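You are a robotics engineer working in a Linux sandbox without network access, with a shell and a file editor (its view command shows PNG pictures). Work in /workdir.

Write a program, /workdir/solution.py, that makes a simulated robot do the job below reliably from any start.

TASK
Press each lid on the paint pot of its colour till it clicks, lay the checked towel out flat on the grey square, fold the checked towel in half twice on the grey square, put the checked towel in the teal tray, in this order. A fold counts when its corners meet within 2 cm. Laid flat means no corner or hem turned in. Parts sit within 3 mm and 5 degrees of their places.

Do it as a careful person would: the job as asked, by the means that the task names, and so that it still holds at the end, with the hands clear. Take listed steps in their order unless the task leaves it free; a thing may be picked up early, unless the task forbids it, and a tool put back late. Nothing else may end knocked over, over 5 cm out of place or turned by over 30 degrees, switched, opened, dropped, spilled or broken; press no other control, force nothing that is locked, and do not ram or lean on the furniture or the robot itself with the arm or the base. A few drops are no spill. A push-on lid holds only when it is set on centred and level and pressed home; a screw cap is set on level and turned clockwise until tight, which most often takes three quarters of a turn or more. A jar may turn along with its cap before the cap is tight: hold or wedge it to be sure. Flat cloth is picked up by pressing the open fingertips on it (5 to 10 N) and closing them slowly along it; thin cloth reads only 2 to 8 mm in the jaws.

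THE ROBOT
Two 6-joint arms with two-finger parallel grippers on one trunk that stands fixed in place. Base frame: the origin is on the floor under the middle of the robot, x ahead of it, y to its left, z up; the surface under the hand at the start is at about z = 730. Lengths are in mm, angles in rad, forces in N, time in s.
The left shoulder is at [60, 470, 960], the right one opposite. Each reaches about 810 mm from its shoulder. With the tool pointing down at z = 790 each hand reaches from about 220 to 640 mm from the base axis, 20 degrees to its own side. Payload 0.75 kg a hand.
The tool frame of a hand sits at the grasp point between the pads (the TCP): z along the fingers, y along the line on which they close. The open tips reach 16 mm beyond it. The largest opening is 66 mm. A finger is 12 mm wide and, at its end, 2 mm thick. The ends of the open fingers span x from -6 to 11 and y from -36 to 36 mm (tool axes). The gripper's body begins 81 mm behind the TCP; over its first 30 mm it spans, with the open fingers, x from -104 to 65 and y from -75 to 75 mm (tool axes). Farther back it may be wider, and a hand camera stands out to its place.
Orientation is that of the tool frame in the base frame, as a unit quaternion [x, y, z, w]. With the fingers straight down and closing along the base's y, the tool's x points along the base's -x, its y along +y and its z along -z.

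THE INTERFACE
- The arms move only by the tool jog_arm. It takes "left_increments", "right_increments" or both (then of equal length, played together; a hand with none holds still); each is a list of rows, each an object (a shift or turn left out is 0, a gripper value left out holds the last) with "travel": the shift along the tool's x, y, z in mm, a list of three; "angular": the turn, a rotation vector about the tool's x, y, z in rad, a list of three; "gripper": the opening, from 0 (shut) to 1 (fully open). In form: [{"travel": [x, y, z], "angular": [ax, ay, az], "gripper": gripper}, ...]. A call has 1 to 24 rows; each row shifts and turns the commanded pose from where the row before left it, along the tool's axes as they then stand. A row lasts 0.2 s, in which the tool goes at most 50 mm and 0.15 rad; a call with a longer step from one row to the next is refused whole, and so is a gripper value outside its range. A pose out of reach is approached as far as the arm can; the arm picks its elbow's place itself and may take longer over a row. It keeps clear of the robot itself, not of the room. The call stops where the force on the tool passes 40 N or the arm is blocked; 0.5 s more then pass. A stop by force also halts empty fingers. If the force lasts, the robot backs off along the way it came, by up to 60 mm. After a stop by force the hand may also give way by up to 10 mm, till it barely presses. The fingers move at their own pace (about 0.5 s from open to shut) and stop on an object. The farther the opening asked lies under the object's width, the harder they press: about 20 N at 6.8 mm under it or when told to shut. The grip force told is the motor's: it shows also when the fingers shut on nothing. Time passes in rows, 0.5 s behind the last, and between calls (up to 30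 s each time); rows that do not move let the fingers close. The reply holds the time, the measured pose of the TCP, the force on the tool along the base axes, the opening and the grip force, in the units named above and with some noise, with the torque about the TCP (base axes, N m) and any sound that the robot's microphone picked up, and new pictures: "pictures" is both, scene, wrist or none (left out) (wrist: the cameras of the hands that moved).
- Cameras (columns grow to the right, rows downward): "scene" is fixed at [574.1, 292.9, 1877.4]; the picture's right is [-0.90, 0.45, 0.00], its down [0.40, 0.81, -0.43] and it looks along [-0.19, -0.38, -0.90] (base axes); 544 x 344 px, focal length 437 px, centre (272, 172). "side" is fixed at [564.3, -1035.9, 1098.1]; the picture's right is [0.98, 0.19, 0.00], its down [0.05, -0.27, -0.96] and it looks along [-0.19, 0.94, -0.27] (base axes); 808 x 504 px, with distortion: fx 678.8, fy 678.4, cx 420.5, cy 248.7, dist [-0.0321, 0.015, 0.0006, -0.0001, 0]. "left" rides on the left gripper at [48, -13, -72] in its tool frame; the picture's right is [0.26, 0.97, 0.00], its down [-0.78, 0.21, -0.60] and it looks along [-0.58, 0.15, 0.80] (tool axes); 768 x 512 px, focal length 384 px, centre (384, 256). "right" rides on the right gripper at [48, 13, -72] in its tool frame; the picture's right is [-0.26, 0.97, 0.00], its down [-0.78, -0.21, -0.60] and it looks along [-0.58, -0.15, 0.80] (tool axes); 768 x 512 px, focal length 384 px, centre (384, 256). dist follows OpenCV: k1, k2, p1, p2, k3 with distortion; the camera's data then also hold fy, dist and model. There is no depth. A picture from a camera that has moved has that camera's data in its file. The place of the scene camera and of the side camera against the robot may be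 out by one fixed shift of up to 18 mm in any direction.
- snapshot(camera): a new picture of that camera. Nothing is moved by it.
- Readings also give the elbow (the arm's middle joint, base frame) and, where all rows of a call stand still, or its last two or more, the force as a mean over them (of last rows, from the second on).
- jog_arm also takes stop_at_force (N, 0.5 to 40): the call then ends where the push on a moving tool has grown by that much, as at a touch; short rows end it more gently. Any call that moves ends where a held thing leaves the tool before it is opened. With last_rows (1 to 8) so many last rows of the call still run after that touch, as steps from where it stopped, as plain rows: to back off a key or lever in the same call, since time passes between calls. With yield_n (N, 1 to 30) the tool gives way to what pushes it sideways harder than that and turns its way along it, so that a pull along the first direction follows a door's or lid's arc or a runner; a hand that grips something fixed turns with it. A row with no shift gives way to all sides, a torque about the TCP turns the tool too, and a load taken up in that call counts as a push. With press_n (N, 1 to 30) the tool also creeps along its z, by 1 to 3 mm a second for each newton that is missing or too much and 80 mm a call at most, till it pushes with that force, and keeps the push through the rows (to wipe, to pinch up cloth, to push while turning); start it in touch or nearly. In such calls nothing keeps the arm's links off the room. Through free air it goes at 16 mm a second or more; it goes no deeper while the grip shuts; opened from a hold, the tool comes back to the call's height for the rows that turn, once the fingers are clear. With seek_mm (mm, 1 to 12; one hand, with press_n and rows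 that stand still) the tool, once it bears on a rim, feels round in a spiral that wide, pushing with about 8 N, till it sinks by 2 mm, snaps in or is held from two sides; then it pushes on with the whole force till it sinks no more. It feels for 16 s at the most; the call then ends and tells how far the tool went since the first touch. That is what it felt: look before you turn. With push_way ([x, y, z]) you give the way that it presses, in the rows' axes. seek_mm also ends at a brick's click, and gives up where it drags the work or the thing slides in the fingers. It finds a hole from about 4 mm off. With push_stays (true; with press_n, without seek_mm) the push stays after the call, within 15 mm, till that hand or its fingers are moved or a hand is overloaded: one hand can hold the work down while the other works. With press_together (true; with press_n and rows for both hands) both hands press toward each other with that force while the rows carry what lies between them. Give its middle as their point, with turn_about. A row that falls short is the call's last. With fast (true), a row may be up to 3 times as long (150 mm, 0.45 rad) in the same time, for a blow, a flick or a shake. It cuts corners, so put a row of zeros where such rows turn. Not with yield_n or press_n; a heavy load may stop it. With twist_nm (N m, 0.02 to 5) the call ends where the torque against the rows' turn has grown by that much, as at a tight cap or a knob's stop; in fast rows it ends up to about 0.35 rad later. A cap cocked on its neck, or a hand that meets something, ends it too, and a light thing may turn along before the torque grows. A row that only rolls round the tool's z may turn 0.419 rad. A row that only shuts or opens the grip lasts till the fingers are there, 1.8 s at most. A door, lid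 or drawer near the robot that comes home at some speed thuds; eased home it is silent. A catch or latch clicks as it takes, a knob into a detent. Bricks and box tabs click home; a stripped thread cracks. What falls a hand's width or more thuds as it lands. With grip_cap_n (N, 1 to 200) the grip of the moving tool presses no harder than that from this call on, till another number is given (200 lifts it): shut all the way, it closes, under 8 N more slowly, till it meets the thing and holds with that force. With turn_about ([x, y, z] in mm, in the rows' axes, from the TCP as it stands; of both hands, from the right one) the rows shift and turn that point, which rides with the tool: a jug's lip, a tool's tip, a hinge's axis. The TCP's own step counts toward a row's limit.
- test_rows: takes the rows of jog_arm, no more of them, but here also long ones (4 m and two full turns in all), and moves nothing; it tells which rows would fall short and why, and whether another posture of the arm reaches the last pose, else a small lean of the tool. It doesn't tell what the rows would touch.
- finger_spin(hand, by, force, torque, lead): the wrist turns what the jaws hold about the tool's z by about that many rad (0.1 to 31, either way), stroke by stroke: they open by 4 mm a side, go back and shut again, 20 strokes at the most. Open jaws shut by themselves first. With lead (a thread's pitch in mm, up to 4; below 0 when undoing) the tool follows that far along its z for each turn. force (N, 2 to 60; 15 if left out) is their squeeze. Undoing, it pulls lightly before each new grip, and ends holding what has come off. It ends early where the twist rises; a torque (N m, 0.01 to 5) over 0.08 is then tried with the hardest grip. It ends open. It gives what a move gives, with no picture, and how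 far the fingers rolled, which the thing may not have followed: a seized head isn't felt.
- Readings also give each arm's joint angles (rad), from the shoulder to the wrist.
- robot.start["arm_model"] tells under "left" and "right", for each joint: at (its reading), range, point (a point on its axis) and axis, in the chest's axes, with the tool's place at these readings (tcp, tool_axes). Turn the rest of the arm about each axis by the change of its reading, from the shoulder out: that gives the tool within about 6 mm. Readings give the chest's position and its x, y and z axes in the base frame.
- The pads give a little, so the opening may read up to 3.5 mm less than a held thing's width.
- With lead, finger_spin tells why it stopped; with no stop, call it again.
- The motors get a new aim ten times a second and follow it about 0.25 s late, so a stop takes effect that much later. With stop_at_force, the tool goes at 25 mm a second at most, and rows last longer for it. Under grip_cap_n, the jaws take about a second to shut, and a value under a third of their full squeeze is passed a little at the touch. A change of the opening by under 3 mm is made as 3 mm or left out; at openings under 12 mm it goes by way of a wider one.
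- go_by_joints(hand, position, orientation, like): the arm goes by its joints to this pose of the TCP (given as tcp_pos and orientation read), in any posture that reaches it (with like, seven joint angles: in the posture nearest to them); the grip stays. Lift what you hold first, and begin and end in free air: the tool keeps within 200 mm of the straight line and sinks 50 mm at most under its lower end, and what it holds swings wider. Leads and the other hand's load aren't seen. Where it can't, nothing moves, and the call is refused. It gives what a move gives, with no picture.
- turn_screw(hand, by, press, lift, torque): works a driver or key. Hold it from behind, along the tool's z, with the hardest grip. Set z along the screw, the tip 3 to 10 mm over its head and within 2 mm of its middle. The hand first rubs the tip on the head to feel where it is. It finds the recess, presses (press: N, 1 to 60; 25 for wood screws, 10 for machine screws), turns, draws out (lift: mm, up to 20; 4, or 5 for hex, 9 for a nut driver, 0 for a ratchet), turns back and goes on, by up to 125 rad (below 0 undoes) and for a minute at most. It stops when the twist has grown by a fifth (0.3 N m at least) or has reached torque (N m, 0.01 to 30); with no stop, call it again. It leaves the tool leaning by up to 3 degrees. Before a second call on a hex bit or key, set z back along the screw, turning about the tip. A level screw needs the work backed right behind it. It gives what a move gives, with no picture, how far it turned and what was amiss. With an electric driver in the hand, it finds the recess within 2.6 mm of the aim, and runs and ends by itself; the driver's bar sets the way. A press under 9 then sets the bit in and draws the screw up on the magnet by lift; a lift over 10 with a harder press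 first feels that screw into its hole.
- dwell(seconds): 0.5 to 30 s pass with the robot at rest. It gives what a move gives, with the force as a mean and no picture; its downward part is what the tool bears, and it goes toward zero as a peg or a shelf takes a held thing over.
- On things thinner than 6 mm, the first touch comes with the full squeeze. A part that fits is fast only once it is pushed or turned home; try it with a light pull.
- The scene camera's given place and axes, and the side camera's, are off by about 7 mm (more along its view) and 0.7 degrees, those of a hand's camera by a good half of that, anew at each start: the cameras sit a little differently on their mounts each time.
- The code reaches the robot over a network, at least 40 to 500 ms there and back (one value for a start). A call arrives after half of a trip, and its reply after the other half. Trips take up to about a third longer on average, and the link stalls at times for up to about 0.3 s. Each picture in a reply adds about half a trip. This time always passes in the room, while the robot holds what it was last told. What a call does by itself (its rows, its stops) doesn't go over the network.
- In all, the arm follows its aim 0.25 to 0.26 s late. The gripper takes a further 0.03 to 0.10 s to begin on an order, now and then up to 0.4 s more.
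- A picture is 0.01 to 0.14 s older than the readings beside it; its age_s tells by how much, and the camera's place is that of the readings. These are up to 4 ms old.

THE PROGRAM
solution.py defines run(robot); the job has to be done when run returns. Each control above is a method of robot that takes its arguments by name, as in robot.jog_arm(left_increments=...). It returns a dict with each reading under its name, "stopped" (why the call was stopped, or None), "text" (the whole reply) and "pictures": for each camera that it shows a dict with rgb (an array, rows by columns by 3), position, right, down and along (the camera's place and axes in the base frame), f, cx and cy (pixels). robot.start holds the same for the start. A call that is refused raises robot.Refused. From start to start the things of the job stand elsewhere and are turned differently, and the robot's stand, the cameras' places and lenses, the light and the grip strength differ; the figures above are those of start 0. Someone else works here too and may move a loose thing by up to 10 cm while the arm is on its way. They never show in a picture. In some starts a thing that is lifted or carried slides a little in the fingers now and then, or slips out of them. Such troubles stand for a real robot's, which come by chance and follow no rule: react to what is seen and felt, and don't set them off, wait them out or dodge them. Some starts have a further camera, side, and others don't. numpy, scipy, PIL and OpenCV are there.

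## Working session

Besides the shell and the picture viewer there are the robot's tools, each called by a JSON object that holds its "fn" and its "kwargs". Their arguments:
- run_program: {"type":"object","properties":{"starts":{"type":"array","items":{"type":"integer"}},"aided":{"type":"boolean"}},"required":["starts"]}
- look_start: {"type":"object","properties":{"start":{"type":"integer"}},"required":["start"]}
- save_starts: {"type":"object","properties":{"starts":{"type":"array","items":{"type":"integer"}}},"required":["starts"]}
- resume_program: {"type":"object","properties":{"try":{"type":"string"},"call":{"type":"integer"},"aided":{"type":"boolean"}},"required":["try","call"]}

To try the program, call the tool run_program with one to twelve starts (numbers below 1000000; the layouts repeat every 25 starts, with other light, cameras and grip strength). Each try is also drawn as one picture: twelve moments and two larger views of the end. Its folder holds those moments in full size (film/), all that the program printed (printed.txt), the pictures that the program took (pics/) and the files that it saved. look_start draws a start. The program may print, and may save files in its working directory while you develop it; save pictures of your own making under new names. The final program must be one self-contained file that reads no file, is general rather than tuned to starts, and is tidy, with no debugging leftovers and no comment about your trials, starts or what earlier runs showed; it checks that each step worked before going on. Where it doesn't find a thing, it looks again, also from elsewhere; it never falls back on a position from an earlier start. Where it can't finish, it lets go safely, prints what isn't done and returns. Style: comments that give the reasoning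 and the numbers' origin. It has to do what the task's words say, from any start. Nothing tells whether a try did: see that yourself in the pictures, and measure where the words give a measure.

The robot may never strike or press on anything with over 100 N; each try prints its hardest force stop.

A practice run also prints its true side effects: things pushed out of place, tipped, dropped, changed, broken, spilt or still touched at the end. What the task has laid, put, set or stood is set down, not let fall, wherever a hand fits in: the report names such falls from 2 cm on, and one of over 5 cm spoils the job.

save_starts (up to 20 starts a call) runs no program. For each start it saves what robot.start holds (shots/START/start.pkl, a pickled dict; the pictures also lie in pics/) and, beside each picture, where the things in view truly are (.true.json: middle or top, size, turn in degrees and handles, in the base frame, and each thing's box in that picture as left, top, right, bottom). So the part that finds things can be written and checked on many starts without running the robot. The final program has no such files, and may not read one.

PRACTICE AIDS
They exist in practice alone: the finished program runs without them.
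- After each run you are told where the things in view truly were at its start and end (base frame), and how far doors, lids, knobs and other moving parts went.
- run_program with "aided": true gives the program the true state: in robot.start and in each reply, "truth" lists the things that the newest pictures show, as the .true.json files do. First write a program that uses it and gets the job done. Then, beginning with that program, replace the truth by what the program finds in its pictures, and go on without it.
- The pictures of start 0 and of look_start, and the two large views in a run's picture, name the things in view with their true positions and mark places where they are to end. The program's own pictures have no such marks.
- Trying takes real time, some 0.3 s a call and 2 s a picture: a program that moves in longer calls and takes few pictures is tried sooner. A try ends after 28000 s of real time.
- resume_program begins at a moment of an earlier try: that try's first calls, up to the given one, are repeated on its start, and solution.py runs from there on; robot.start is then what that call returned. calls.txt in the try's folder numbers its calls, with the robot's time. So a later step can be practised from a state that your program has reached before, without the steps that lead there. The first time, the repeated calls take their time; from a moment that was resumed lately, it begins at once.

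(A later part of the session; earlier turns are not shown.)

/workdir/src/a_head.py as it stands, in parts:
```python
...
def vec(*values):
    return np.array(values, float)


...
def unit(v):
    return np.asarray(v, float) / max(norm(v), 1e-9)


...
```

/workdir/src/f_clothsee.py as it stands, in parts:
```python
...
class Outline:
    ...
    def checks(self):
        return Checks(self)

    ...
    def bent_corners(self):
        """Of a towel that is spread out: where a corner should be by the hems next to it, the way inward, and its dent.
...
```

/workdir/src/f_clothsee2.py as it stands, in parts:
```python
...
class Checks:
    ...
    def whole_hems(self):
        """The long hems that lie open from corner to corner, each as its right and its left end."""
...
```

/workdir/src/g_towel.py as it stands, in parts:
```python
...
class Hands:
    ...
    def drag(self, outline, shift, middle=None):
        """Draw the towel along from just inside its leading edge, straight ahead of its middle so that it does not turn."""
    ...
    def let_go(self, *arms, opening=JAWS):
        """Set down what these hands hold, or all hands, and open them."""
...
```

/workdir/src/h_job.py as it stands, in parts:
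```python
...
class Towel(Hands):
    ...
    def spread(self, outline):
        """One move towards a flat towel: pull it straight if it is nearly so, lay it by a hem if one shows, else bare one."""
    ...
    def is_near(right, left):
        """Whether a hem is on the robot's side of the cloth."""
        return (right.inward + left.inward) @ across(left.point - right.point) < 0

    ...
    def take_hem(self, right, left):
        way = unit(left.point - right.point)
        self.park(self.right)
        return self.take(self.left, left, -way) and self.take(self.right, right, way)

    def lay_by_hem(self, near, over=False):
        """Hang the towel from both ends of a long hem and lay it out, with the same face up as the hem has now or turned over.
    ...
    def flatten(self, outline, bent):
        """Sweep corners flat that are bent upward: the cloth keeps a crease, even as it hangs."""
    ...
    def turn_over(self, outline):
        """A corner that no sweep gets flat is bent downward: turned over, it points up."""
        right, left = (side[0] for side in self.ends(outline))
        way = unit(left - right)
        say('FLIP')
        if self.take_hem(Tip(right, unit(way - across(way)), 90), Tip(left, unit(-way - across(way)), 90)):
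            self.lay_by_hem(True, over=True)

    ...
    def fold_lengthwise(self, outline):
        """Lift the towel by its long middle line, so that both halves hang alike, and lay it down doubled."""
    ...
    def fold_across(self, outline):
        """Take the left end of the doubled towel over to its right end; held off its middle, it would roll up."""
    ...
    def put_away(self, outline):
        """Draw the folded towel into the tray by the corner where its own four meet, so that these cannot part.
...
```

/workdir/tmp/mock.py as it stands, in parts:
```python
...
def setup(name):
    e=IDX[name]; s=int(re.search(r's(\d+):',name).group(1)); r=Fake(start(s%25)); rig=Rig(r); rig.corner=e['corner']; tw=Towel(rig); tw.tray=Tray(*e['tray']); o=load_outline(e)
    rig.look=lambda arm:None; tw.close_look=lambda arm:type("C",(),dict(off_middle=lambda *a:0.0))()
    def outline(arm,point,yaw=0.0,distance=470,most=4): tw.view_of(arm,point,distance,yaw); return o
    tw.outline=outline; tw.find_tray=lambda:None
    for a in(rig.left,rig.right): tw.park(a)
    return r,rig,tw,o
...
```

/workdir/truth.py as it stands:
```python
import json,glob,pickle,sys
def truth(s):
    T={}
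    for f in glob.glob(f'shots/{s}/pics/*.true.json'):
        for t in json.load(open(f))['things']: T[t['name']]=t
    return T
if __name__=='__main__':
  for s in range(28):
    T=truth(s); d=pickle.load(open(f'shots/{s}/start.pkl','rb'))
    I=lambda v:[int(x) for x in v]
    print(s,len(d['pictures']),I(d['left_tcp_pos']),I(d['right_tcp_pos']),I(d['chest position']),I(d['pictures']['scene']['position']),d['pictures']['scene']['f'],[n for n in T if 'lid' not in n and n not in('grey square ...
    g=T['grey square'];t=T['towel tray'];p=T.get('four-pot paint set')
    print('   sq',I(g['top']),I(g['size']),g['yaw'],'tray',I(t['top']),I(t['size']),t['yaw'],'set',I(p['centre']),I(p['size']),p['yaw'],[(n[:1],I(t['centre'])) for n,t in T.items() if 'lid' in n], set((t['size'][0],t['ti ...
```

```bash
cd /workdir && cat src/g_towel.py src/i_main.py dev/devlog.py
```

```text
# ---------------------------------------------------------------- handling cloth

SIGHT = unit(vec(-0.26, 0, 1.04))  # the middle of the part of the picture that the fingers leave free
JAWS = 50.0  # the opening that a pinch begins with; from under 40 the stiff cloth raises no pleat
# How far from its shoulder a hand can work on the counter, and how far it can carry things 130 mm or more above it.
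REACH, HIGH_REACH = 665.0, 738.0
SQUEEZE = 16.0  # with a set force the jaws close on against the friction of the counter; without, they stall


class Hands:
    """Looking at cloth, pinching it, carrying it and letting it go."""

    def __init__(self, rig):
        self.rig, self.left, self.right = rig, rig.left, rig.right
        self.tray = None
        self.twist = {}  # for each hand that holds cloth: its yaw less the bearing that the cloth has from it
        self.taken = {}  # the tip that each hand took last

    def spot(self, x, y, height=0.0):
        return at(self.rig.corner + (x, y), TABLE + height)

    def in_reach(self, x, y, way, reach=REACH):
        """x and y from the square's corner, moved along way until the right hand reaches them."""
        place = vec(x, y)
        while self.right.distance(self.spot(*place)) > reach and norm(place - (x, y)) < 300:
            place += 5 * vec(*way)
        return place

    def park(self, arm):
        tip = self.spot(70, 520, 270) if arm is self.left else self.spot(70, -330, 250)
        if norm(arm.tip - tip) > 30:
            self.rig.travel(arm, *arm.reaching(tip), width=OPEN)

    def view_of(self, arm, point, distance, yaw):
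        """A picture with point in the free part, from as straight above as the arm reaches."""
        poses = []
        for lean in range(0, 51, 5):
            axes = tool(yaw, lean, arm.bearing(point))
            tip = at(point, TABLE) - axes @ (LENS + distance * SIGHT)
            poses.append((min(self.rig.room(arm, tip, axes), 20), -lean, tip, axes))
            if poses[-1][0] == 20:
                break
        self.rig.travel(arm, *max(poses, key=lambda pose: pose[:2])[2:], height=TABLE + 90, width=OPEN)
        return self.rig.look(arm)

    def outline(self, arm, point, yaw=0.0, distance=470, most=4):
        """Look at point, and on from there until all of the towel is seen."""
        views = []
        while point is not None and len(views) < most:
            views.append(self.view_of(arm, point, distance, yaw))
            outline = Outline(views, self.rig.corner, self.tray)
            point = outline.beyond([other.tip for other in self.twist])
        debug(outline, views)
        return outline

    # ---- taking hold

    def hover(self, arm, middle, axes, opening, above=0.0):
        tip = at(middle, TABLE + 45 + above)
        if norm(arm.tip - tip) > 25 or abs(arm.width - opening) > 3 or norm(rotvec(axes.T @ arm.pose()[1])) > 0.1:
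            self.rig.travel(arm, tip, axes, height=TABLE + 90, width=opening)

    def touch(self, arm, middle, axes, opening, force, above=0.0):
        """Bring the fingertips down on cloth and press; from 4 mm above a single layer the press finds it."""
        self.hover(arm, middle, axes, opening, above)
        for height, step in ((15, 12), (4, 8)):
            if self.rig.move({arm: (at(middle, TABLE + height + above), axes)}, step=step, stop_at_force=16)["stopped"]:
                break
        self.rig.press(arm, [{}] * 4, force)

    @staticmethod
    def stroke(arm, shift, widths):
        """Rows that shift the hand along the counter in even steps, one for each opening (None keeps the last)."""
        travel = (arm.pose()[1].T @ at(shift / len(widths), 0)).tolist()
        return [{"travel": travel} if width is None else {"travel": travel, "gripper": width / OPEN} for width in widths]

    def pinch(self, arm, middle, axes):
        """Press both fingertips on the cloth and shut them."""
        self.touch(arm, middle, axes, JAWS, 8)
        self.rig.press(arm, [{"gripper": 0.0}, {}, {}], 8, grip_cap_n=SQUEEZE)

    def astride(self, arm, point, way, roll):
        """Axes with the jaws along way, and the finger that lies behind set lower by roll."""
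        options = [(abs(lean) + abs(wrap(yaw - arm.bearing(point))) / 10,
                    turn(at(-across(way), 0) * np.radians(roll)) @ tool(yaw, lean))
                   for yaw in bearing(way) + vec(-90, 90) for lean in range(-48, 49, 4)]
        return self.rig.best_axes(arm, at(point, TABLE), options)

    def pinch_edge(self, arm, edge, inward, depth, layers):
        """Pinch all layers at an edge: one finger pins them depth inside it, the other shoves them up from the counter.

        A plain pinch takes the top layer alone. If this one misses a layer, the edge is laid flat again.
        """
        opening = depth + 10
        axes = self.astride(arm, edge + depth * inward, inward, 3 + layers)  # the roll makes up for the layers' height
        self.touch(arm, edge + (depth - opening / 2) * inward, axes, opening, 9, 2)
        # As the jaws shut the hand follows, so that the inner finger stands still.
        rows = self.stroke(arm, (opening / 2 - 2) * inward, [*np.linspace(opening, 14, 8)[1:], 0, 0])
        self.rig.press(arm, [{}] * 3 + rows, 9, grip_cap_n=SQUEEZE)
        self.rig.press(arm, [{"gripper": 0.0}, {}, {}], 9)
        for _ in range(2):
            if arm.width > layers + 6:  # one layer is wedged across the jaws and the rest are loose: bite again
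                say('WEDGED', arm.width)
                self.rig.press(arm, [{"gripper": 26 / OPEN}, {}, {}, {"gripper": 0.0}, {}, {}, {}], 9)
        # Each layer reads 1.1 mm, or twice that where it is doubled.
        if self.caught(arm, axes, bearing(inward)) and 0.9 * layers < arm.width < layers + 6:
            return True
        self.let_go(arm, opening=30)
        self.unhook(arm, edge + (depth + 6) * inward, -inward, OPEN)
        return False

    def caught(self, arm, axes, way):
        """Lift a pinch off the counter, and note how it holds the cloth if it does."""
        self.rig.move({arm: (arm.tip + 16 * UP, axes)}, step=10, width=0)
        say('PINCH', arm.name, arm.tip[:2] - self.rig.corner, 'twist', int(wrap(tilt_and_yaw(axes)[1] - way)), arm.width, arm.squeeze)
        if self.holds(arm):
            self.twist[arm] = wrap(tilt_and_yaw(axes)[1] - way)
        return arm in self.twist

    @staticmethod
    def holds(*arms):
        """A pleat reads from 1.5 mm for one layer to 14 for four."""
        return all(0.8 < arm.width < 20 for arm in arms)

    def hold_for(self, arm, outline, wish, way):
        """The hand's pose for a pinch near wish, its pleat along way if that can be. Both fingers have to find cloth."""
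        inside = morph(outline.mask, cv2.MORPH_ERODE, 4)
        shifts = np.mgrid[-24:25:2, -24:25:2].reshape(2, -1).T
        other = (self.right if arm is self.left else self.left).hulls()[2]
        options, middles = [], {}
        for twist in (1 if arm is self.left else -1) * np.arange(-45, 121, 15):  # the wrist can keep these on the way
            yaw = way + twist
            feet = np.array([jaw * (JAWS / 2) * across(heading(yaw)) + end * heading(yaw)
                             for jaw in (-1, 1) for end in (-3, 3)])
            costs = np.linalg.norm(shifts, axis=1) + 50 * ~outline.value(inside, (wish + shifts)[:, None] + feet).all(1)
            for lean in range(-49, 50, 7):
                axes = tool(yaw, lean)
                apart = np.linalg.norm((at(wish, TABLE) + HULL @ axes.T)[:, None] - other, axis=2).min()
                middles[id(axes)] = wish + shifts[costs.argmin()]
                options.append((costs.min() + 25 * abs(np.sin(np.radians(twist))) + abs(twist) / 20 + abs(lean) / 3
                                + 2 * max(0, 70 - apart), axes))
        axes = self.rig.best_axes(arm, at(wish, TABLE), options)
        return middles[id(axes)], axes

    def take(self, arm, tip, hem=None):
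        """Look at a tip from nearby, for it may have been moved, and pinch it; deeper at each try.

        With the direction of a hem, the pleat runs along that and has to be of one layer.
        """
        for deeper in (0, 7, 14):
            towards = arm.bearing(tip.point)
            yaw = towards + np.clip(wrap(bearing(tip.inward) - towards), -120, 120)
            outline = self.outline(arm, tip.point + 20 * tip.inward, yaw, 260, 1)
            near = [other for other in outline.handles() if norm(other.point - tip.point) < 50]
            if not near:
                return False
            tip = min(near, key=lambda other: norm(other.point - tip.point) + 3 * other.error)
            if hem is None:  # any nearer to the tip, and that stays bent
                way, wish = bearing(tip.inward), tip.point + (43 + deeper) * tip.inward
            else:
                side = across(hem) * np.sign(across(hem) @ tip.inward)
                way, wish = bearing(hem), tip.point + (30 + deeper) * hem + (36 + deeper / 2) * side
            middle, axes = self.hold_for(arm, outline, wish, way)
            say('TIP', tip.point - self.rig.corner, type(tip).__name__, int(way), 'hem' if hem is not None else '', 'shift', middle - wish)
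            self.pinch(arm, middle, axes)
            if self.caught(arm, axes, way):
                if hem is None or arm.width < 3.8 or deeper:
                    self.taken[arm] = tip
                    return True
                self.let_go(arm)
        return False

    # ---- sliding

    def slide(self, arm, point, shift, opening, above=0.0):
        """Press the open fingertips on the cloth and draw it along; pressed layers slide as one. Gives how far it went."""
        options = [(abs(lean) + abs(aside) / 3, tool(bearing(shift) + half + aside, lean))
                   for lean in range(-45, 46, 3) for half in (0, 180) for aside in (-30, 0, 30)]
        self.touch(arm, point, self.rig.best_axes(arm, at(point + shift, TABLE), options), opening, 6, above)
        if self.twist:  # a hand that still holds the cloth lets go only now that it is pinned
            self.rig.press(arm, [{}], 6, push_stays=True)
            self.let_go(opening=24)
        start, shift = arm.tip, shift + 6 * unit(shift)  # the soft arm stays that much behind
        self.rig.press(arm, self.stroke(arm, shift, [None] * int(2 + norm(shift) / 12)) + [{}], 6)
        shift = (arm.tip - start)[:2]
        self.withdraw(arm)
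        return shift

    def drag(self, outline, shift, middle=None):
        """Draw the towel along from just inside its leading edge, straight ahead of its middle so that it does not turn."""
        way = unit(shift)
        ray = (outline.points.mean(0) if middle is None else middle) + np.outer(np.arange(0, 300, 3), way)
        feet = ray[:, None] + np.outer((-1, 1), OPEN / 2 * across(way))
        good = outline.value(morph(outline.mask, cv2.MORPH_ERODE, 20), feet).all(1)
        good &= self.tray.outside(np.hstack([feet, feet + shift])).min(1) > 25
        good &= (ray + shift)[:, 0] > BENCH_X + 50
        if not self.twist:
            self.park(self.right)
        self.slide(self.left, ray[np.flatnonzero(good).max(initial=0)], shift, OPEN, 2)

    # ---- carrying

    def held(self, arm, tip, way):
        """A pose at tip in which the held cloth has the bearing way; level if near the counter."""
        yaw, towards = way + self.twist[arm], arm.bearing(tip)
        if tip[2] < TABLE + 12 and abs(wrap(yaw - towards)) < ROLL:
            return self.rig.level(arm, tip, yaw)
        pose = arm.reaching(tip, yaw)
        if self.rig.room(arm, *pose) > 12:
            return pose
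        yaw = tilt_and_yaw(pose[1])[1]
        return tip, self.rig.best_axes(arm, tip, [(abs(lean) + abs(aside) / 7, tool(yaw, lean, towards + aside))
                                                  for lean in range(-20, 66, 5) for aside in range(-40, 41, 20)])

    def carry(self, ways, stations, gap=0.0, step=25, tilt=0.0):
        """Carry the cloth through stations (x, y, height), with the fingertips swung towards the robot by tilt.

        ways gives the cloth's bearing from each hand; a second hand keeps gap from the first, that way.
        """
        offset, swing = gap * heading(next(iter(ways.values()))), turn(vec(0, np.radians(tilt), 0))
        for *place, height in stations:
            poses = {arm: self.held(arm, self.spot(*(place + k * offset), height), way)
                     for k, (arm, way) in enumerate(ways.items())}
            if tilt:
                poses = {arm: (tip, arm.eased(tip - TIP * swing @ axes[:, 2], swing @ axes, EASY_STRETCH)[1])
                         for arm, (tip, axes) in poses.items()}
            if not self.shift(poses, step):
                return False
        return True

    def shift(self, poses, step):
        """Move the hands that hold cloth; tells whether they got there and still hold it."""
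        for _ in range(4):  # a pleat that settles in the jaws stops the call just as one that leaves them
            stopped = self.rig.move(poses, step=step)["stopped"]
            if not stopped or "left the tool" not in stopped or not self.holds(*poses):
                break
        return not stopped and self.holds(*poses)

    def lift(self, height):
        return self.shift({arm: (at(arm.tip, TABLE + height), arm.pose()[1]) for arm in self.twist}, 25)

    def gap(self):
        return norm(self.left.tip - self.right.tip)

    def stretch(self, most):
        """Draw the hands apart until the cloth between them is taut, and give the gap at which it just is."""
        arms, pulls = (self.left, self.right), []
        while self.gap() < most and self.holds(*arms) and len(pulls) < 30:
            way = unit(self.left.tip - self.right.tip)
            self.rig.move({arm: (arm.tip + side * 6 * way, arm.pose()[1]) for arm, side in zip(arms, (1, -1))}, step=6)
            pulls.append((self.right.force - self.left.force) @ way)
            if pulls[-1] > min(min(pulls) + 5, 22):  # the least pull read is the joints' friction
                break
        say('TAUT', round(self.gap()), np.array(pulls))
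        return self.gap() - 5

    # ---- letting go

    def smooth_down(self, shifts, farther=0.0):
        """Open the fingers while they press and shift outward, which draws each pleat flat; then draw on farther."""
        for arm, shift in shifts.items():
            self.rig.press(arm, [{}] * 4, 7)
            rows = self.stroke(arm, shift, [*np.linspace(0, JAWS, 5)[1:], None])
            if farther:
                rows += self.stroke(arm, farther * unit(shift), [None] * 4)
            self.rig.press(arm, rows + [{}], 7, push_stays=True, grip_cap_n=200)
        self.withdraw(*shifts)

    def unhook(self, arm, point, outward, opening, above=0.0, roll=6):
        """An edge stays bent back after a pinch: one finger pins the cloth at point, the other sweeps the edge flat."""
        self.touch(arm, point, self.astride(arm, point, outward, roll), 0, 8, 5 + above)
        self.rig.press(arm, self.stroke(arm, opening / 2 * outward, np.linspace(0, opening, 5)[1:]) + [{}, {}], 8,
                       grip_cap_n=200)
        self.withdraw(arm)

    def let_go(self, *arms, opening=JAWS):
        """Set down what these hands hold, or all hands, and open them."""
        arms = arms or list(self.twist)
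        ways = {arm: tilt_and_yaw(arm.pose()[1])[1] - self.twist[arm]
                for arm in arms if arm in self.twist and self.holds(arm) and arm.tip[2] > TABLE + 50}
        if ways:
            # Cloth that hangs in front of the counter would slide to the floor: it is first lifted back over it.
            onward = vec(max(0, self.rig.corner[0] + 120 - min(arm.tip[0] for arm in ways)), 0)
            self.rig.move({arm: [self.held(arm, at(arm.tip[:2] + onward, TABLE + height), way)
                                 for height in ((430, 35) if onward[0] > 60 else (35,))]
                           for arm, way in ways.items()}, step=25, stop_at_force=20)
        if arms:
            self.rig.grip(arms, opening)
            self.withdraw(*arms)

    def withdraw(self, *arms):
        self.rig.move({arm: (arm.tip + 70 * UP, arm.pose()[1]) for arm in arms}, step=20)
        for arm in arms:
            self.twist.pop(arm, None)

# ---------------------------------------------------------------- the job

TOWEL_STEPS = ["lay the towel flat", "fold it in half", "fold it again", "put it in the tray"]


def run(robot):
    rig = Rig(robot)
    towel, lids = Towel(rig), None
    try:
        calibrate(rig)
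        save_state(rig)
        lids = Lids(rig, towel)
        lids.run()
        say('LIDS DONE')
        towel.run()
        print("Done: the lids are on, and the towel lies folded in the tray.")
    except (Unfinished, robot.Refused) as reason:
        say('UNFINISHED', reason)
        steps = ["press on the %s lid" % colour for colour in PAINTS if lids is None or colour not in lids.closed]
        print("Stopped, since %s. Not done: %s." % (reason, "; ".join(steps + TOWEL_STEPS[towel.steps_done:])))
    if lids is not None:
        towel.let_go()
        lids.let_go()
        for arm in (rig.left, rig.right):
            towel.park(arm)
import pickle, time, sys
np.set_printoptions(precision=1,suppress=True,linewidth=220)
_f=open('log.txt','w'); LOG=[]; _N=[0]; _T=[time.time()]
def say(*a): print(*a,file=_f,flush=True)
def trace(rig,rows,reply,options):
    _N[0]+=1; fr=sys._getframe(2); names=[]
    while fr and len(names)<3:
        if fr.f_code.co_name not in('jog','move','<module>'): names.append(fr.f_code.co_name)
        if fr.f_code.co_name=='run': break
        fr=fr.f_back
    for arm in rows:
        tip,R=arm.pose()
        say('#%d'%_N[0],'/'.join(names[::-1]),arm.name[0],'t=%.0f/%.0f'%(reply['time_s'],time.time()-_T[0]),tip,'roll %.1f lean %.0f'%(np.degrees(np.arcsin(R[2,1])),np.degrees(np.arccos(min(1,-R[2,2])))),'F',arm.force.round().astype(int),'w',arm.width,arm.squeeze,('STOP '+reply['stopped'].split(':',1)[-1][:44] if reply['stopped'] else ''),*[l[:170] for l in reply['text'].split('\n') if ('sound' in l or 'short' in l or 'click' in l or 'heard' in l)])
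    if reply.get('truth'): rig.truth={t['name']:t for t in reply['truth']} if not hasattr(rig,'truth') else {**rig.truth,**{t['name']:t for t in reply['truth']}}
_view=Arm.view; _V=[0]
def view(self,picture,other):
    v=_view(self,picture,other); _V[0]+=1
    with open('v%03d_%s.pkl'%(_N[0],self.name),'wb') as f:
        pickle.dump(dict(jpg=None,position=v.position,axes=v.axes,tip=v.tip,hand_axes=v.hand_axes,width=self.width,reading=v.reading,read_position=picture['position'],free=np.packbits(v.free),corner=_RIG[0].corner,truth=getattr(_RIG[0],'truth',None),png=cv2.imencode('.png',v.rgb[...,::-1])[1]),f)
    return v
Arm.view=view
_RIG=[None]; _init=Rig.__init__; _ov=Rig.overview
def init(self,robot):
    _init(self,robot); _RIG[0]=self
    if robot.start.get('truth'): self.truth={t['name']:t for t in robot.start['truth']}
Rig.__init__=init
def truth_towel(rig,note=''):
    if not hasattr(rig,'truth'): return
    r=rig.robot.snapshot(camera='scene'); _N[0]+=1
    rig.truth={**getattr(rig,'truth',{}),**{t['name']:t for t in r['truth']}}; t=rig.truth['checked towel']
    C=np.array(t['own_corners'])+at(rig.corner+SQUARE/2-rig.truth['grey square']['top'][:2],0); say('#%d'%_N[0],'TOWEL',note,(C-at(rig.corner,730)).astype(int).tolist(),t['lies_open'],t['top_z'],'edges',np.linalg.norm(C-np.roll(C,-1,0),axis=1))
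    if note[:4]=='step' and note!='step0': say('PAIRS',note,[int(norm(C[a]-C[b])) for a,b in((0,1),(3,2),(0,3),(1,2),(0,2),(1,3))])
    return C
def save_state(rig):
    say('STATE',_N[0],repr(dict(corner=rig.corner.round(2).tolist(),scene=rig.scene_corner.tolist(),left=rig.left.error.round(5).tolist(),right=rig.right.error.round(5).tolist())))
def load_state(rig,s):
    rig.corner=np.array(s['corner']);rig.scene_corner=np.array(s.get('scene',s['corner']));rig.left.error=np.array(s['left']);rig.right.error=np.array(s['right'])
def show_outline(o,views,crop=True,name=''):
    img=np.zeros(o.mask.shape+(3,),np.float32); best=np.zeros(o.mask.shape)
    for v in views:
        seen=v.sample(v.free,o.cells)>0.99; q=seen/np.linalg.norm(o.cells-v.position,axis=2)
        m=q>best; img[m]=v.sample(v.rgb,o.cells)[m]; best=np.maximum(best,q)
    img=cv2.resize(img[...,::-1].astype(np.uint8),None,fx=2,fy=2)
    px=lambda p:tuple(((np.asarray(p)[:2]-o.low)/CELL*2+0.5)[::-1].astype(int).tolist())
    for p in o.edge[::3]: cv2.circle(img,px(p),0,(0,255,0),-1)
    for t in o.tips(): cv2.line(img,px(t.point),px(t.point+30*t.inward),(255,100,0),2)
    if o.found:
        for c in o.checks.corners:
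            cv2.polylines(img,[np.array([px(p) for p in [c.point,*c.hem]])],False,(0,200,0),3); cv2.circle(img,px(c.point),7,(255,0,0),-1); cv2.putText(img,'%.0f'%c.error,px(c.point+35*c.inward),0,0.9,(255,0,0),2)
        for a,b in o.checks.whole_hems(): cv2.line(img,px(a.point+20*a.inward),px(b.point+20*b.inward),(255,0,255),2)
    if crop and o.found:
        a=px(o.points.min(0)-30);b=px(o.points.max(0)+30); img=img[max(0,a[1]):b[1],max(0,a[0]):b[0]]
    img=img.copy(); cv2.putText(img,name,(3,18),0,0.7,(0,255,255),2)
    return img
def debug(o,views):
    cv2.imwrite('o%03d.png'%_N[0],show_outline(o,views))
    say('OUTLINE',_N[0],int(o.area),[((t[0]-_RIG[0].corner).astype(int).tolist(),int(t.error)) for t in (o.handles() if o.found else [])])

def debug_view(tw,arm): tw.rig.look(arm)
```

```bash
cd /workdir && cat tmp/mock.py seq.py && cat src/e_lids.py
```

```text
"""Dry run of the towel moves on an ideal arm, with stored outlines."""
import sys,os; sys.path.insert(0,'/workdir'); os.chdir('/workdir')
import lib
from lib import *
import re,traceback
lib.truth_towel=lambda *a:None; lib.debug=lambda *a:None; lib.VARIANT=lambda:10
class Fake:
    class Refused(Exception): pass
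    def __init__(s,st): s.start=st; s.state=dict(st); s.arms={n:Arm(n,st) for n in('left','right')}; s.t=0; s.short=[]
    def jog_arm(s,**k):
        for n,a in s.arms.items():
            rows=k.get(n+'_increments')
            if not rows: continue
            assert len(rows)<=24
            p=np.array(s.state[n+'_tcp_pos'],float); R=Rotation.from_quat(s.state[n+'_orientation']).as_matrix()
            for r in rows:
                assert norm(r.get('travel',[0]))<=50 and norm(r.get('angular',[0]))<=.15
                p=p+R@np.array(r.get('travel',[0,0,0])); R=R@turn(r.get('angular',[0,0,0]))
                if 'gripper' in r: assert 0<=r['gripper']<=1; s.state[n+'_gripper_width']=max(getattr(s,"wmin",2.5),66*r['gripper'])
            if 'press_n' in k: p[2]=731-16*R[2,2]
            j=a.inverse(p,R)
            if j is None: print('   !! unreachable',n,p,sys._getframe(3).f_code.co_name)
            else: s.state[n+'_joint angles']=np.insert(j,2,0)
            s.state[n+'_tcp_pos']=p; s.state[n+'_orientation']=Rotation.from_matrix(R).as_quat(); nr=len(rows)
        s.t+=0.2*nr+0.8
        s.state['right_ft_force']=[0,max(0,norm(np.array(s.state['left_tcp_pos'])-s.state['right_tcp_pos'])-getattr(s,'taut',999)),0]
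        return {**s.state,'text':'','stopped':None,'time_s':s.t}
def setup(name):
    e=IDX[name]; s=int(re.search(r's(\d+):',name).group(1)); r=Fake(start(s%25)); rig=Rig(r); rig.corner=e['corner']; tw=Towel(rig); tw.tray=Tray(*e['tray']); o=load_outline(e)
    rig.look=lambda arm:None; tw.close_look=lambda arm:type("C",(),dict(off_middle=lambda *a:0.0))()
    def outline(arm,point,yaw=0.0,distance=470,most=4): tw.view_of(arm,point,distance,yaw); return o
    tw.outline=outline; tw.find_tray=lambda:None
    for a in(rig.left,rig.right): tw.park(a)
    return r,rig,tw,o
IDX=pickle.load(open('tmp/idx74.pkl','rb'))
if __name__=='__main__':
  for name in sys.argv[2:]:
    name='074'+name; print('==',name); r,rig,tw,o=setup(name); r.taut=335; r.wmin={"fold_across":4.2,"put_away":8.4}.get(sys.argv[1],2.5)
    try:
        if sys.argv[1]=='ear':
            tips=sorted(o.handles(),key=lambda t:t.point[1]); A,B=tips[0],tips[-1]; way=unit(B.point-A.point)
            for arm,p,w in((rig.right,A.point+35*way,bearing(way)),(rig.left,B.point-35*way,bearing(-way))):
                tw.twist[arm]=0; rig.move({arm:tw.held(arm,at(p,739),w)},width=0)
            tw.smooth_down({rig.left:15*way}); ok=tw.take_ear(); print('take_ear',ok)
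            if ok and name.endswith('8'): tw.lay_by_hem(True)
        else: getattr(tw,sys.argv[1])(o)
        tw.let_go(); print('t',r.t)
    except Exception: traceback.print_exc()
import sys,glob,re
# compact story of each start of a run
for d in sorted(glob.glob(f'/workdir/runs/{sys.argv[1]}_start*')):
    if len(sys.argv)>2 and d.split('start')[1] not in sys.argv[2].split(','): continue
    out=[]; t=0; n=0
    for l in open(d+'/log.txt'):
        m=re.search(r't=(\d+)/',l)
        if m: t=m.group(1)
        w=l.split()
        if not w: continue
        if w[0]=='OUTLINE': n=w[1]
        if w[0]=='HEMS': out.append(f'\n  t{t} #{n} a{w[1]} h{w[2]}:')
        if w[0]=='TIP': out.append(('C' if 'Corner' in l else 'T')+('h' if 'hem' in l else ''))
        if w[0]=='PINCH': out.append(f'{w[1][0].upper()}{w[-2]}')
        if w[0]=='TAUT': out.append('taut'+w[1])
        if w[0]=='EARS': out.append('EARS')
        if w[0]=='EAR': out.append(f'#{n}'+l[4:].strip().replace('True','1').replace('False','0').replace("'Corner'",'C').replace("'Tip'",'T').replace(', ',','))
        if w[0]=='LAY': out.append('LAY'+('near' if w[1]=='True' else 'far')+' b%s f%s'%(w[-3],w[-1]))
        if w[0]=='PULL': out.append('PULL %.0f/%.0f'%(float(w[-3]),float(w[-1])))
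        if w[0] in('DRAG','NEAR','UNFINISHED','ALLDONE'): out.append(l.strip()[:60])
        if w[0]=='HALFWAY': out.append(f'\n  t{t} #{n} FOLD')
        if w[0]=='PAIRS': out.append(l[6:].strip().replace(', ',','))
        if 'STOP' in l and 'left the tool' not in l and 'touch' not in l: out.append('[STOP %s]'%l.split('STOP')[1].strip()[:25])
        if ' TOWEL ' in l and w[2] in('step0',): out.append('->'+l.split(']]')[1].split()[0])
    print(d.split('/')[-1],' '.join(out))
# ---------------------------------------------------------------- putting the lids on

SEATED = RIM_Z + 4.5  # the top of a lid that is home
LENS = vec(48, 0, -88)  # the hand camera from the fingertips, in tool axes
# Where the right hand looks for lids and pots: x and y from the square's corner, height, yaw.
LOOKOUTS = [(230, -230, 300, -80), (230, -370, 300, -80), (120, -300, 280, 0), (280, -300, 280, 0),
            (230, -80, 300, -80), (280, -100, 280, 0), (100, -330, 200, -40), (280, -400, 200, 60)]


class Lids:
    """The right hand puts the four lids on."""

    def __init__(self, rig, towel):
        self.rig, self.arm, self.towel = rig, rig.right, towel
        self.area = rig.corner + (-25, -490), rig.corner + (WALL, 30)  # the counter right of the square
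        self.lids, self.pots, self.closed = {}, {}, []
        self.source = None  # the hand's pose where it took the lid that it holds

    def run(self):
        for colour in PAINTS:
            for _ in range(6):
                if self.fetch(colour) and self.set_on(colour):
                    break
                self.let_go()
            else:
                raise Unfinished("the %s lid is not on its pot" % colour)
            self.closed.append(colour)

    def look(self):
        view = self.rig.look(self.arm)
        self.pots.update(find_pots(view, self.area))
        return view

    def survey(self, colour):
        """Look around until this colour's lid and pot are both known."""
        for x, y, height, yaw in LOOKOUTS:
            if colour in self.lids and colour in self.pots:
                break
            self.rig.travel(self.arm, *self.arm.reaching(at(self.rig.corner + (x, y), TABLE + height), yaw))
            view = self.look()
            for other in PAINTS:
                top = None if other in self.closed else find_lid(view, other, self.area, self.pots.get(other))
                if top is not None:
                    self.lids[other] = top
        say('survey', self.lids, self.pots)
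        return colour in self.lids and colour in self.pots

    def grasp_axes(self, top, pot, clutter=lambda yaw: 0.0):
        """The most upright hand that has room at a lid and reaches its pot; both tips stay level."""
        tip, options = at(top, TABLE + 4), []
        needed = self.arm.lean_for(pot, stretch=EASY_STRETCH)
        for off in range(-165, 166, 15):
            yaw = self.arm.bearing(top) + off
            for lean in range(-35, 36, 7):
                hull = tip + HULL @ tool(yaw, lean).T
                bumps = sum(norm(point[:2] - other[:2]) < 40 for point in hull[hull[:, 2] < SEATED + 8]
                            for other in self.pots.values())
                cost = abs(off) / 15 + 2 * abs(lean) + 4 * max(0, needed - abs(lean)) + clutter(yaw) + 100 * bumps
                options.append((cost, tool(yaw, lean)))
        return self.rig.best_axes(self.arm, tip, options)

    def surroundings(self, view, colour, top):
        """A cost for each yaw of what lies where the fingers would come down, and whether the towel is in the way."""
        cells = view.cells(top - 70, top + 70, 1.0, TABLE + 5)
        rgb, seen = view.sample(view.rgb, cells), view.sample(view.free, cells) > 0.99
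        own = view.sample(paint_strength(view, colour), cells) > 0.3
        own = ndimage.binary_dilation(own & (np.linalg.norm(cells - top, axis=2) < 30), iterations=4)
        things = (hue_chroma(rgb, view.white)[1] > 0.14) & seen & ~own
        cloth = ndimage.binary_opening(stripes_in(rgb, view.white) & seen & ~own, iterations=2)
        things[0, 0] = cloth[0, 0] = True  # so that a distance is defined on a bare counter too
        # White cloth reaches up to 20 mm past the last stripe.
        to_things, to_cloth = ndimage.distance_transform_edt(~things), ndimage.distance_transform_edt(~cloth) - 20

        def gap(distance, yaw):
            return min(distance[tuple((70 + side * 26 * across(heading(yaw))).astype(int))] for side in (-1, 1))

        def clutter(yaw):
            return 4 * max(0.0, 20 - min(gap(to_things, yaw), gap(to_cloth, yaw)))

        face = top + np.concatenate([radius * circle(24) for radius in (7, 11, 14)])
        hidden = np.mean(view.sample(paint_strength(view, colour), face) < 0.6) > 0.06
        return clutter, hidden or max(gap(to_cloth, yaw) for yaw in range(0, 180, 15)) < 5

    def fetch(self, colour):
        """Pick a lid up, looking once more from just above it: things get moved."""
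        rig, arm = self.rig, self.arm
        if not self.survey(colour):
            self.towel.take_to_square()  # it may hide the lid
            return False
        top = self.lids.pop(colour)
        axes = self.grasp_axes(top, self.pots[colour])
        for attempt in range(3):
            rig.travel(arm, at(top, TABLE + 4) - 48 * axes[:, 2], axes, width=50)
            view = self.look()
            found = find_lid(view, colour, (top[:2] - 120, top[:2] + 120), self.pots[colour])
            say('lid', colour, top, found)
            if found is None:
                return False
            moved, top = norm(found - top), found
            if moved > 15:
                axes = self.grasp_axes(top, self.pots[colour])
                continue
            clutter, covered = self.surroundings(view, colour, top)
            if covered and self.towel.take_to_square():
                return False
            better = self.grasp_axes(top, self.pots[colour], clutter)
            if attempt == 2 or norm(rotvec(axes.T @ better)) < 0.1:
                break
            axes = better
        else:
            return False
        grasp = at(top, TABLE + 3.5 + 6 * abs(axes[2, 0]))  # a leaning tip's corner lies lower
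        for back in (20, 9, 0):
            if rig.move({arm: (grasp - back * axes[:, 2], axes)}, step=10, stop_at_force=14)["stopped"]:
                return False
        rig.grip([arm], 0, grip_cap_n=200)
        tip, axes = arm.pose()
        # The lid's top centre and its upward axis, in tool axes; the jaws centre it along y.
        self.held, self.held_up = axes.T @ (top - tip) * (1, 0, 1), axes.T @ UP
        self.source = tip, axes
        return self.holding()

    def holding(self):
        return abs(self.arm.width - 2 * LID_RADIUS + 1) < 2.5 and self.arm.squeeze > 5

    def let_go(self):
        """After a failure: a lid still in the fingers goes back where it lay."""
        rig, arm = self.rig, self.arm
        if self.source is not None and self.holding():
            tip, axes = self.source
            rig.travel(arm, tip - 45 * axes[:, 2], axes)
            rig.move({arm: (tip, axes)}, step=8, stop_at_force=10)
        rig.grip([arm], 50)

    def above_pot(self, colour):
        """Take the lid to where its pot shows past it; gives the rim's centre and the hand's axes, or None."""
        rig, arm = self.rig, self.arm
        for _ in range(4):
            pot = self.pots.pop(colour)
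            options = []
            for off in range(-165, 166, 15):  # turned about the upright only, the lid stays level
                axes = turn(UP * np.radians(arm.bearing(pot) + off + 90 - bearing(self.source[1][:2, 1])))
                axes = axes @ self.source[1]
                options.append((abs(off) / 15, axes @ turn(np.cross(self.held_up, axes.T @ UP))))
            axes = rig.best_axes(arm, at(pot, SEATED - 7), options)
            # The pot goes on the camera's line of sight that passes just outside the held lid.
            lens, sight = axes @ LENS, axes @ (vec(14, 0, 40) - LENS)
            tip = pot - lens + sight * (40 + lens[2]) / sight[2]
            rig.travel(arm, tip, axes, height=SEATED + 40, step=35)
            view = self.look()
            if not self.holding():
                self.pots.setdefault(colour, pot)
                return None
            if colour in self.pots and norm(self.pots[colour] - pot) < 12:
                # A lid may have slid in the fingers on the way.
                level = np.array([np.cross(view.hand_axes[:, 1], view.hand_axes @ self.held_up)])
                top, share = fit_lid(view, colour, view.tip + view.hand_axes @ self.held,
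                                     view.hand_axes @ self.held_up, level)
                say('pot', pot, self.pots[colour], 'held', self.held, view.hand_axes.T @ (top - view.tip), share)
                if share > 0.25:
                    self.held = view.hand_axes.T @ (top - view.tip)
                return self.pots[colour], axes
            if colour not in self.pots:  # the pots have been moved: search for them with an empty hand
                self.pots.clear()
                return None
        return None

    def set_on(self, colour):
        """Lower the lid over the rim, press till it clicks, let go and look."""
        rig, arm = self.rig, self.arm
        snaps = rig.snaps
        for _ in range(3):
            found = self.above_pot(colour)
            if found is None:
                return False
            pot, axes = found
            home = at(pot, SEATED) - axes @ self.held
            rig.move({arm: (home + 26 * UP, axes)}, step=10)
            for height in (17, 11, 8):  # the lid's edge meets the rim 6 mm over home
                rig.move({arm: (home + height * UP + at(arm.tip - home, 0) * 0.3, axes)}, step=6)
            rig.move({arm: (home - 6 * UP + at(arm.tip - home, 0) * 0.3, axes)}, step=2.5, stop_at_force=6)
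            say('touch', arm.tip - home)
            if abs(arm.tip[2] - home[2]) < 3.5 or rig.snaps > snaps:
                break
        else:
            return False  # it kept landing on the rim
        self.press(snaps, (7, 12, 17))
        rig.move({arm: (arm.tip + 2 * UP, axes)})
        rig.grip([arm], 46)
        for attempt in range(3):
            rig.move({arm: (at(pot, SEATED) - 42 * axes[:, 2], axes)}, step=20, width=46)
            view = self.look()
            top, share = fit_lid(view, colour, at(pot, SEATED))
            say('on pot', top - pot, share, rig.snaps - snaps)
            if colour in find_pots(view, (pot[:2] - 30, pot[:2] + 30)) or share < 0.5 or norm((top - pot)[:2]) > 12:
                return False
            if rig.snaps > snaps:
                return True
            if attempt < 2:  # it slid in the fingers before it clicked: press on its top
                rig.move({arm: (top + 12 * UP, axes)}, step=10, width=10)
                rig.move({arm: (top - 10 * UP, axes)}, step=3, stop_at_force=5)
                self.press(snaps, (10, 16, 22, 28))
        return False

    def press(self, snaps, forces):
        """Press by steps, since a large step overshoots, and no harder than the click needs."""
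        for force in forces:
            if self.rig.snaps == snaps:
                self.rig.press(self.arm, [{}] * 6, force)
```

```bash
cd /workdir && cat lib.py | head -60; cat > tmp/mock3.py <<'EOF'
import sys; sys.argv=sys.argv[:1]
exec(open('/workdir/tmp/mock.py').read().split("if __name__")[0])
def t(label,name,f,wmin=2.5):
    print('==',label,name); r,rig,tw,o=setup('074'+name); r.taut=335; r.wmin=wmin
    try: f(tw,o); tw.let_go(); print('  t',round(r.t))
    except Exception: traceback.print_exc()
t('spread','s0:259',lambda tw,o:tw.spread(o))
t('flatten','s0:259',lambda tw,o:tw.flatten(o,o.bent_corners()))
t('turn','s0:259',lambda tw,o:tw.turn_over(o))
t('turn','s24:322',lambda tw,o:tw.turn_over(o))
def lay(tw,o):
    h=o.checks.whole_hems(); h=[x for x in h if unit(x[1].point-x[0].point)[1]>0.3]; h=max(h,key=lambda x:tw.is_near(*x)); print(tw.take_hem(*h),tw.is_near(*h)); tw.lay_by_hem(True)
t('lay','s24:322',lay)
t('spread','s0:123',lambda tw,o:tw.spread(o))
t('fold1','s24:322',lambda tw,o:tw.fold_lengthwise(o))
t('fold2','s24:347',lambda tw,o:tw.fold_across(o),4.2)
t('put','s24:371',lambda tw,o:tw.put_away(o),8.4)
t('drag','s24:322',lambda tw,o:tw.drag(o,vec(20,-20)))
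EOF
time python3 tmp/mock3.py
```

```text
import glob,pickle,os,numpy as np,cv2
for _p in sorted(glob.glob('/workdir/src/*.py')): exec(compile(open(_p).read(),_p,'exec'))
np.set_printoptions(precision=1,suppress=True,linewidth=220)
say=print
def trace(*a): pass
from mont import mont
from truth import truth
def start(s): return pickle.load(open(f'/workdir/shots/{s}/start.pkl','rb'))
def loadview(f):
    d=pickle.load(open(f,'rb'));rgb=cv2.imdecode(d['png'],1)[...,::-1].copy()
    v=View(dict(rgb=rgb,f=383.7,cx=384,cy=256,position=d['position'],right=d['axes'][:,0],down=d['axes'][:,1],along=d['axes'][:,2]))
    v.free=np.unpackbits(d['free']).reshape(rgb.shape[:2])>0
    for k in('tip','hand_axes','width','reading','corner','truth'): setattr(v,k,d[k])
    return v
exec(open('/workdir/dev/show.py').read())

def outlines(run,key=None,nth=0):
    """(name, Outline) for each outline of a run, or the nth after each log line with key."""
    import re
    for d in sorted(glob.glob(f'/workdir/runs/{run}*')):
        if not os.path.exists(d+'/log.txt'): continue
        vs={int(re.search(r'v(\d+)_',f).group(1)):f for f in glob.glob(d+'/v*.pkl')}; looks=[]; want=-1 if key else 0
        for l in open(d+'/log.txt'):
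            if key and re.search(key,l): want=nth
            if l.startswith('STATE'): corner=np.array(eval(l.split(' ',2)[2])['corner'])
            if l.startswith('TRAY'): n=[float(x) for x in re.findall(r'-?\d+\.?\d*',l)]; tray=Tray(corner+n[:2],heading(n[2]))
            if '/look ' in l:
                n=int(l.split()[0][1:]); looks=looks+[n] if 'view_of' in l else []
            if l.startswith('OUTLINE'):
                if want==0:
                    views=[loadview(vs[n]) for n in looks if n in vs]
                    if views: o=Outline(views,views[0].corner,tray); o.corner=views[0].corner; yield d[14:]+':'+l.split()[1],o
                if key: want-=1
                looks=[]
def sheet(ims,cols,f='/workdir/tmp/m.png',scale=1):
    ims=[cv2.resize(i,None,fx=scale,fy=scale,interpolation=cv2.INTER_AREA) for i in ims]; rows=[]
    for k in range(0,len(ims),cols):
        h=max(i.shape[0] for i in ims[k:k+cols]); rows.append(np.hstack([np.pad(i,((0,h-i.shape[0]),(0,4),(0,0))) for i in ims[k:k+cols]]))
    w=max(r.shape[1] for r in rows); cv2.imwrite(f,np.vstack([np.pad(r,((0,2),(0,w-r.shape[1]),(0,0))) for r in rows]))

def at_hems(run,pick=None):
    """(name, Outline, line) for the outline before each HEMS line."""
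    import re
    for d in sorted(glob.glob(f'/workdir/runs/{run}*')):
        vs={int(re.search(r'v(\d+)_',f).group(1)):f for f in glob.glob(d+'/v*.pkl')}; looks=[]
        for l in open(d+'/log.txt'):
            if l.startswith('STATE'): corner=np.array(eval(l.split(' ',2)[2])['corner'])
            if l.startswith('TRAY'): n=[float(x) for x in re.findall(r'-?\d+\.?\d*',l)]; tray=Tray(corner+n[:2],heading(n[2]))
            if '/look ' in l:
                n=int(l.split()[0][1:]); looks=looks+[n] if 'view_of' in l else []
            if l.startswith('OUTLINE'): last,looks=looks,[]; name=d[14:].replace('_start','s')+':'+l.split()[1]
            if l.startswith('HEMS') and (pick is None or pick(name,l)):
                views=[loadview(vs[n]) for n in last if n in vs]; o=Outline(views,corner,tray); o.corner=corner; o.tray=tray; yield name,o,l

def load_outline(e):
    vs=[loadview(f) for f in e['files']]; o=Outline(vs,e['corner'],Tray(*e['tray'])); o.views=vs; o.corner=e['corner']; o.C=e['C']; return o
def cached(f):
    for n,d in pickle.load(open(f,'rb')).items():
        o=Outline.__new__(Outline); o.__dict__=d; yield n,o
def draw_checks(o,name='',truth=True):
== spread s0:259
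HEMS 0.99 2 pulls 0 lays 0
SHAPE [275. 395.] off [-10.5  -3.5  -0.5   3. ] dent 15.1 wave 12.1 area 0.99 [59.  23.5] [338. 418.]
SWEEP right [336.5  24.3] 13.984587843500773
  t 16
== flatten s0:259
SWEEP right [336.5  24.3] 13.984587843500773
  t 16
== turn s0:259
FLIP
TIP [ 61.9 415.2] Corner -88 hem shift [0. 0.]
PINCH left [105.6 381.7] twist 0 2.5 0.1
TIP [68.8 25.9] Corner 91 hem shift [0. 0.]
PINCH right [110.8  65.8] twist 0 2.5 0.0
TAUT 341 [0.2 0.2 0.2 7.6]
LAY False [24. 44.] [289.  44.] 90 back 15 farther 30
  t 47
== turn s24:322
FLIP
TIP [ 57.7 444.3] Corner -91 hem shift [0. 0.]
PINCH left [100.4 410.2] twist 0 2.5 0.1
TIP [50.8 53.7] Corner 88 hem shift [0. 0.]
PINCH right [88.5 85.5] twist 0 2.5 0.1
TAUT 342 [-0.7 -0.7 -0.7 11.2]
LAY False [-28. 100.] [207. 100.] 90 back 15 farther 0
  t 47
== lay s24:322
TIP [ 57.7 444.3] Corner -91 hem shift [0. 0.]
PINCH left [100.4 410.2] twist 0 2.5 0.1
TIP [50.8 53.7] Corner 88 hem shift [0. 0.]
PINCH right [88.5 85.6] twist 0 2.5 0.1
True True
TAUT 342 [-0.7 -0.7 -0.7 11.2]
LAY True 288.0 -32.0 80 back E farther 0
BODY 935.0 [209.1 249.8] 248.46387667022384
  t 65
== spread s0:123
HEMS 0.55 0 pulls 0 lays 0
TIP [130.3 168.4] Corner 15  shift [0. 0.]
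PINCH left [173.5 180.4] twist 0 2.5 0.1
TIP [352.3  54.1] Tip 108  shift [0. 0.]
PINCH right [342.7  97.8] twist -60 2.5 0.0
TAUT 459 []
EARS plain [30. 44.] [320.  44.] 90
EAR True [(328, 'Tip', False)] [(227, True)]
TIP [130.3 168.4] Corner 15  shift [0. 0.]
PINCH left [171.3 179.1] twist 0 2.5 0.1
EAR False [(328, 'Tip', False)] [(227, True)]
TIP [169.4 333.6] Tip -62 hem shift [0. 0.]
PINCH left [222.6 317.9] twist 0 2.5 0.1
TAUT 342 [0.2 0.2 0.2 0.2 8.7]
LAY True [416.  44.] [151.  44.] 90 back 15 farther 30
  t 132
== fold1 s24:322
HALFWAY 4.9
== fold2 s24:347
PINCH left [106.9 400. ] twist 90 4.2 0.1
  t 36
== put s24:371
PINCH right [133.5  39.2] twist -90 8.4 0.1
  t 56
== drag s24:322
  t 15Traceback (most recent call last):
  File "/workdir/tmp/mock3.py", line 5, in t
    try: f(tw,o); tw.let_go(); print('  t',round(r.t))
         ~^^^^^^
  File "/workdir/tmp/mock3.py", line 15, in <lambda>
    t('fold1','s24:322',lambda tw,o:tw.fold_lengthwise(o))
                                    ~~~~~~~~~~~~~~~~~~^^^
  File "/workdir/src/h_job.py", line 434, in fold_lengthwise
    self.raise_middle(self.left, right, -way, side, phase)
    ~~~~~~~~~~~~~~~~~^^^^^^^^^^^^^^^^^^^^^^^^^^^^^^^^^^^^^
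  File "/workdir/src/h_job.py", line 413, in raise_middle
    off = Outline([self.rig.look(arm)], self.rig.corner, self.tray).checks.off_middle(point, side, phase)
          ~~~~~~~^^^^^^^^^^^^^^^^^^^^^^^^^^^^^^^^^^^^^^^^^^^^^^^^^^
  File "/workdir/src/f_clothsee.py", line 53, in __init__
    view.classes = view.classes or self.classify(view)
                   ^^^^^^^^^^^^
AttributeError: 'NoneType' object has no attribute 'classes'

real	0m13.940s
user	0m13.712s
sys	0m0.397s
```

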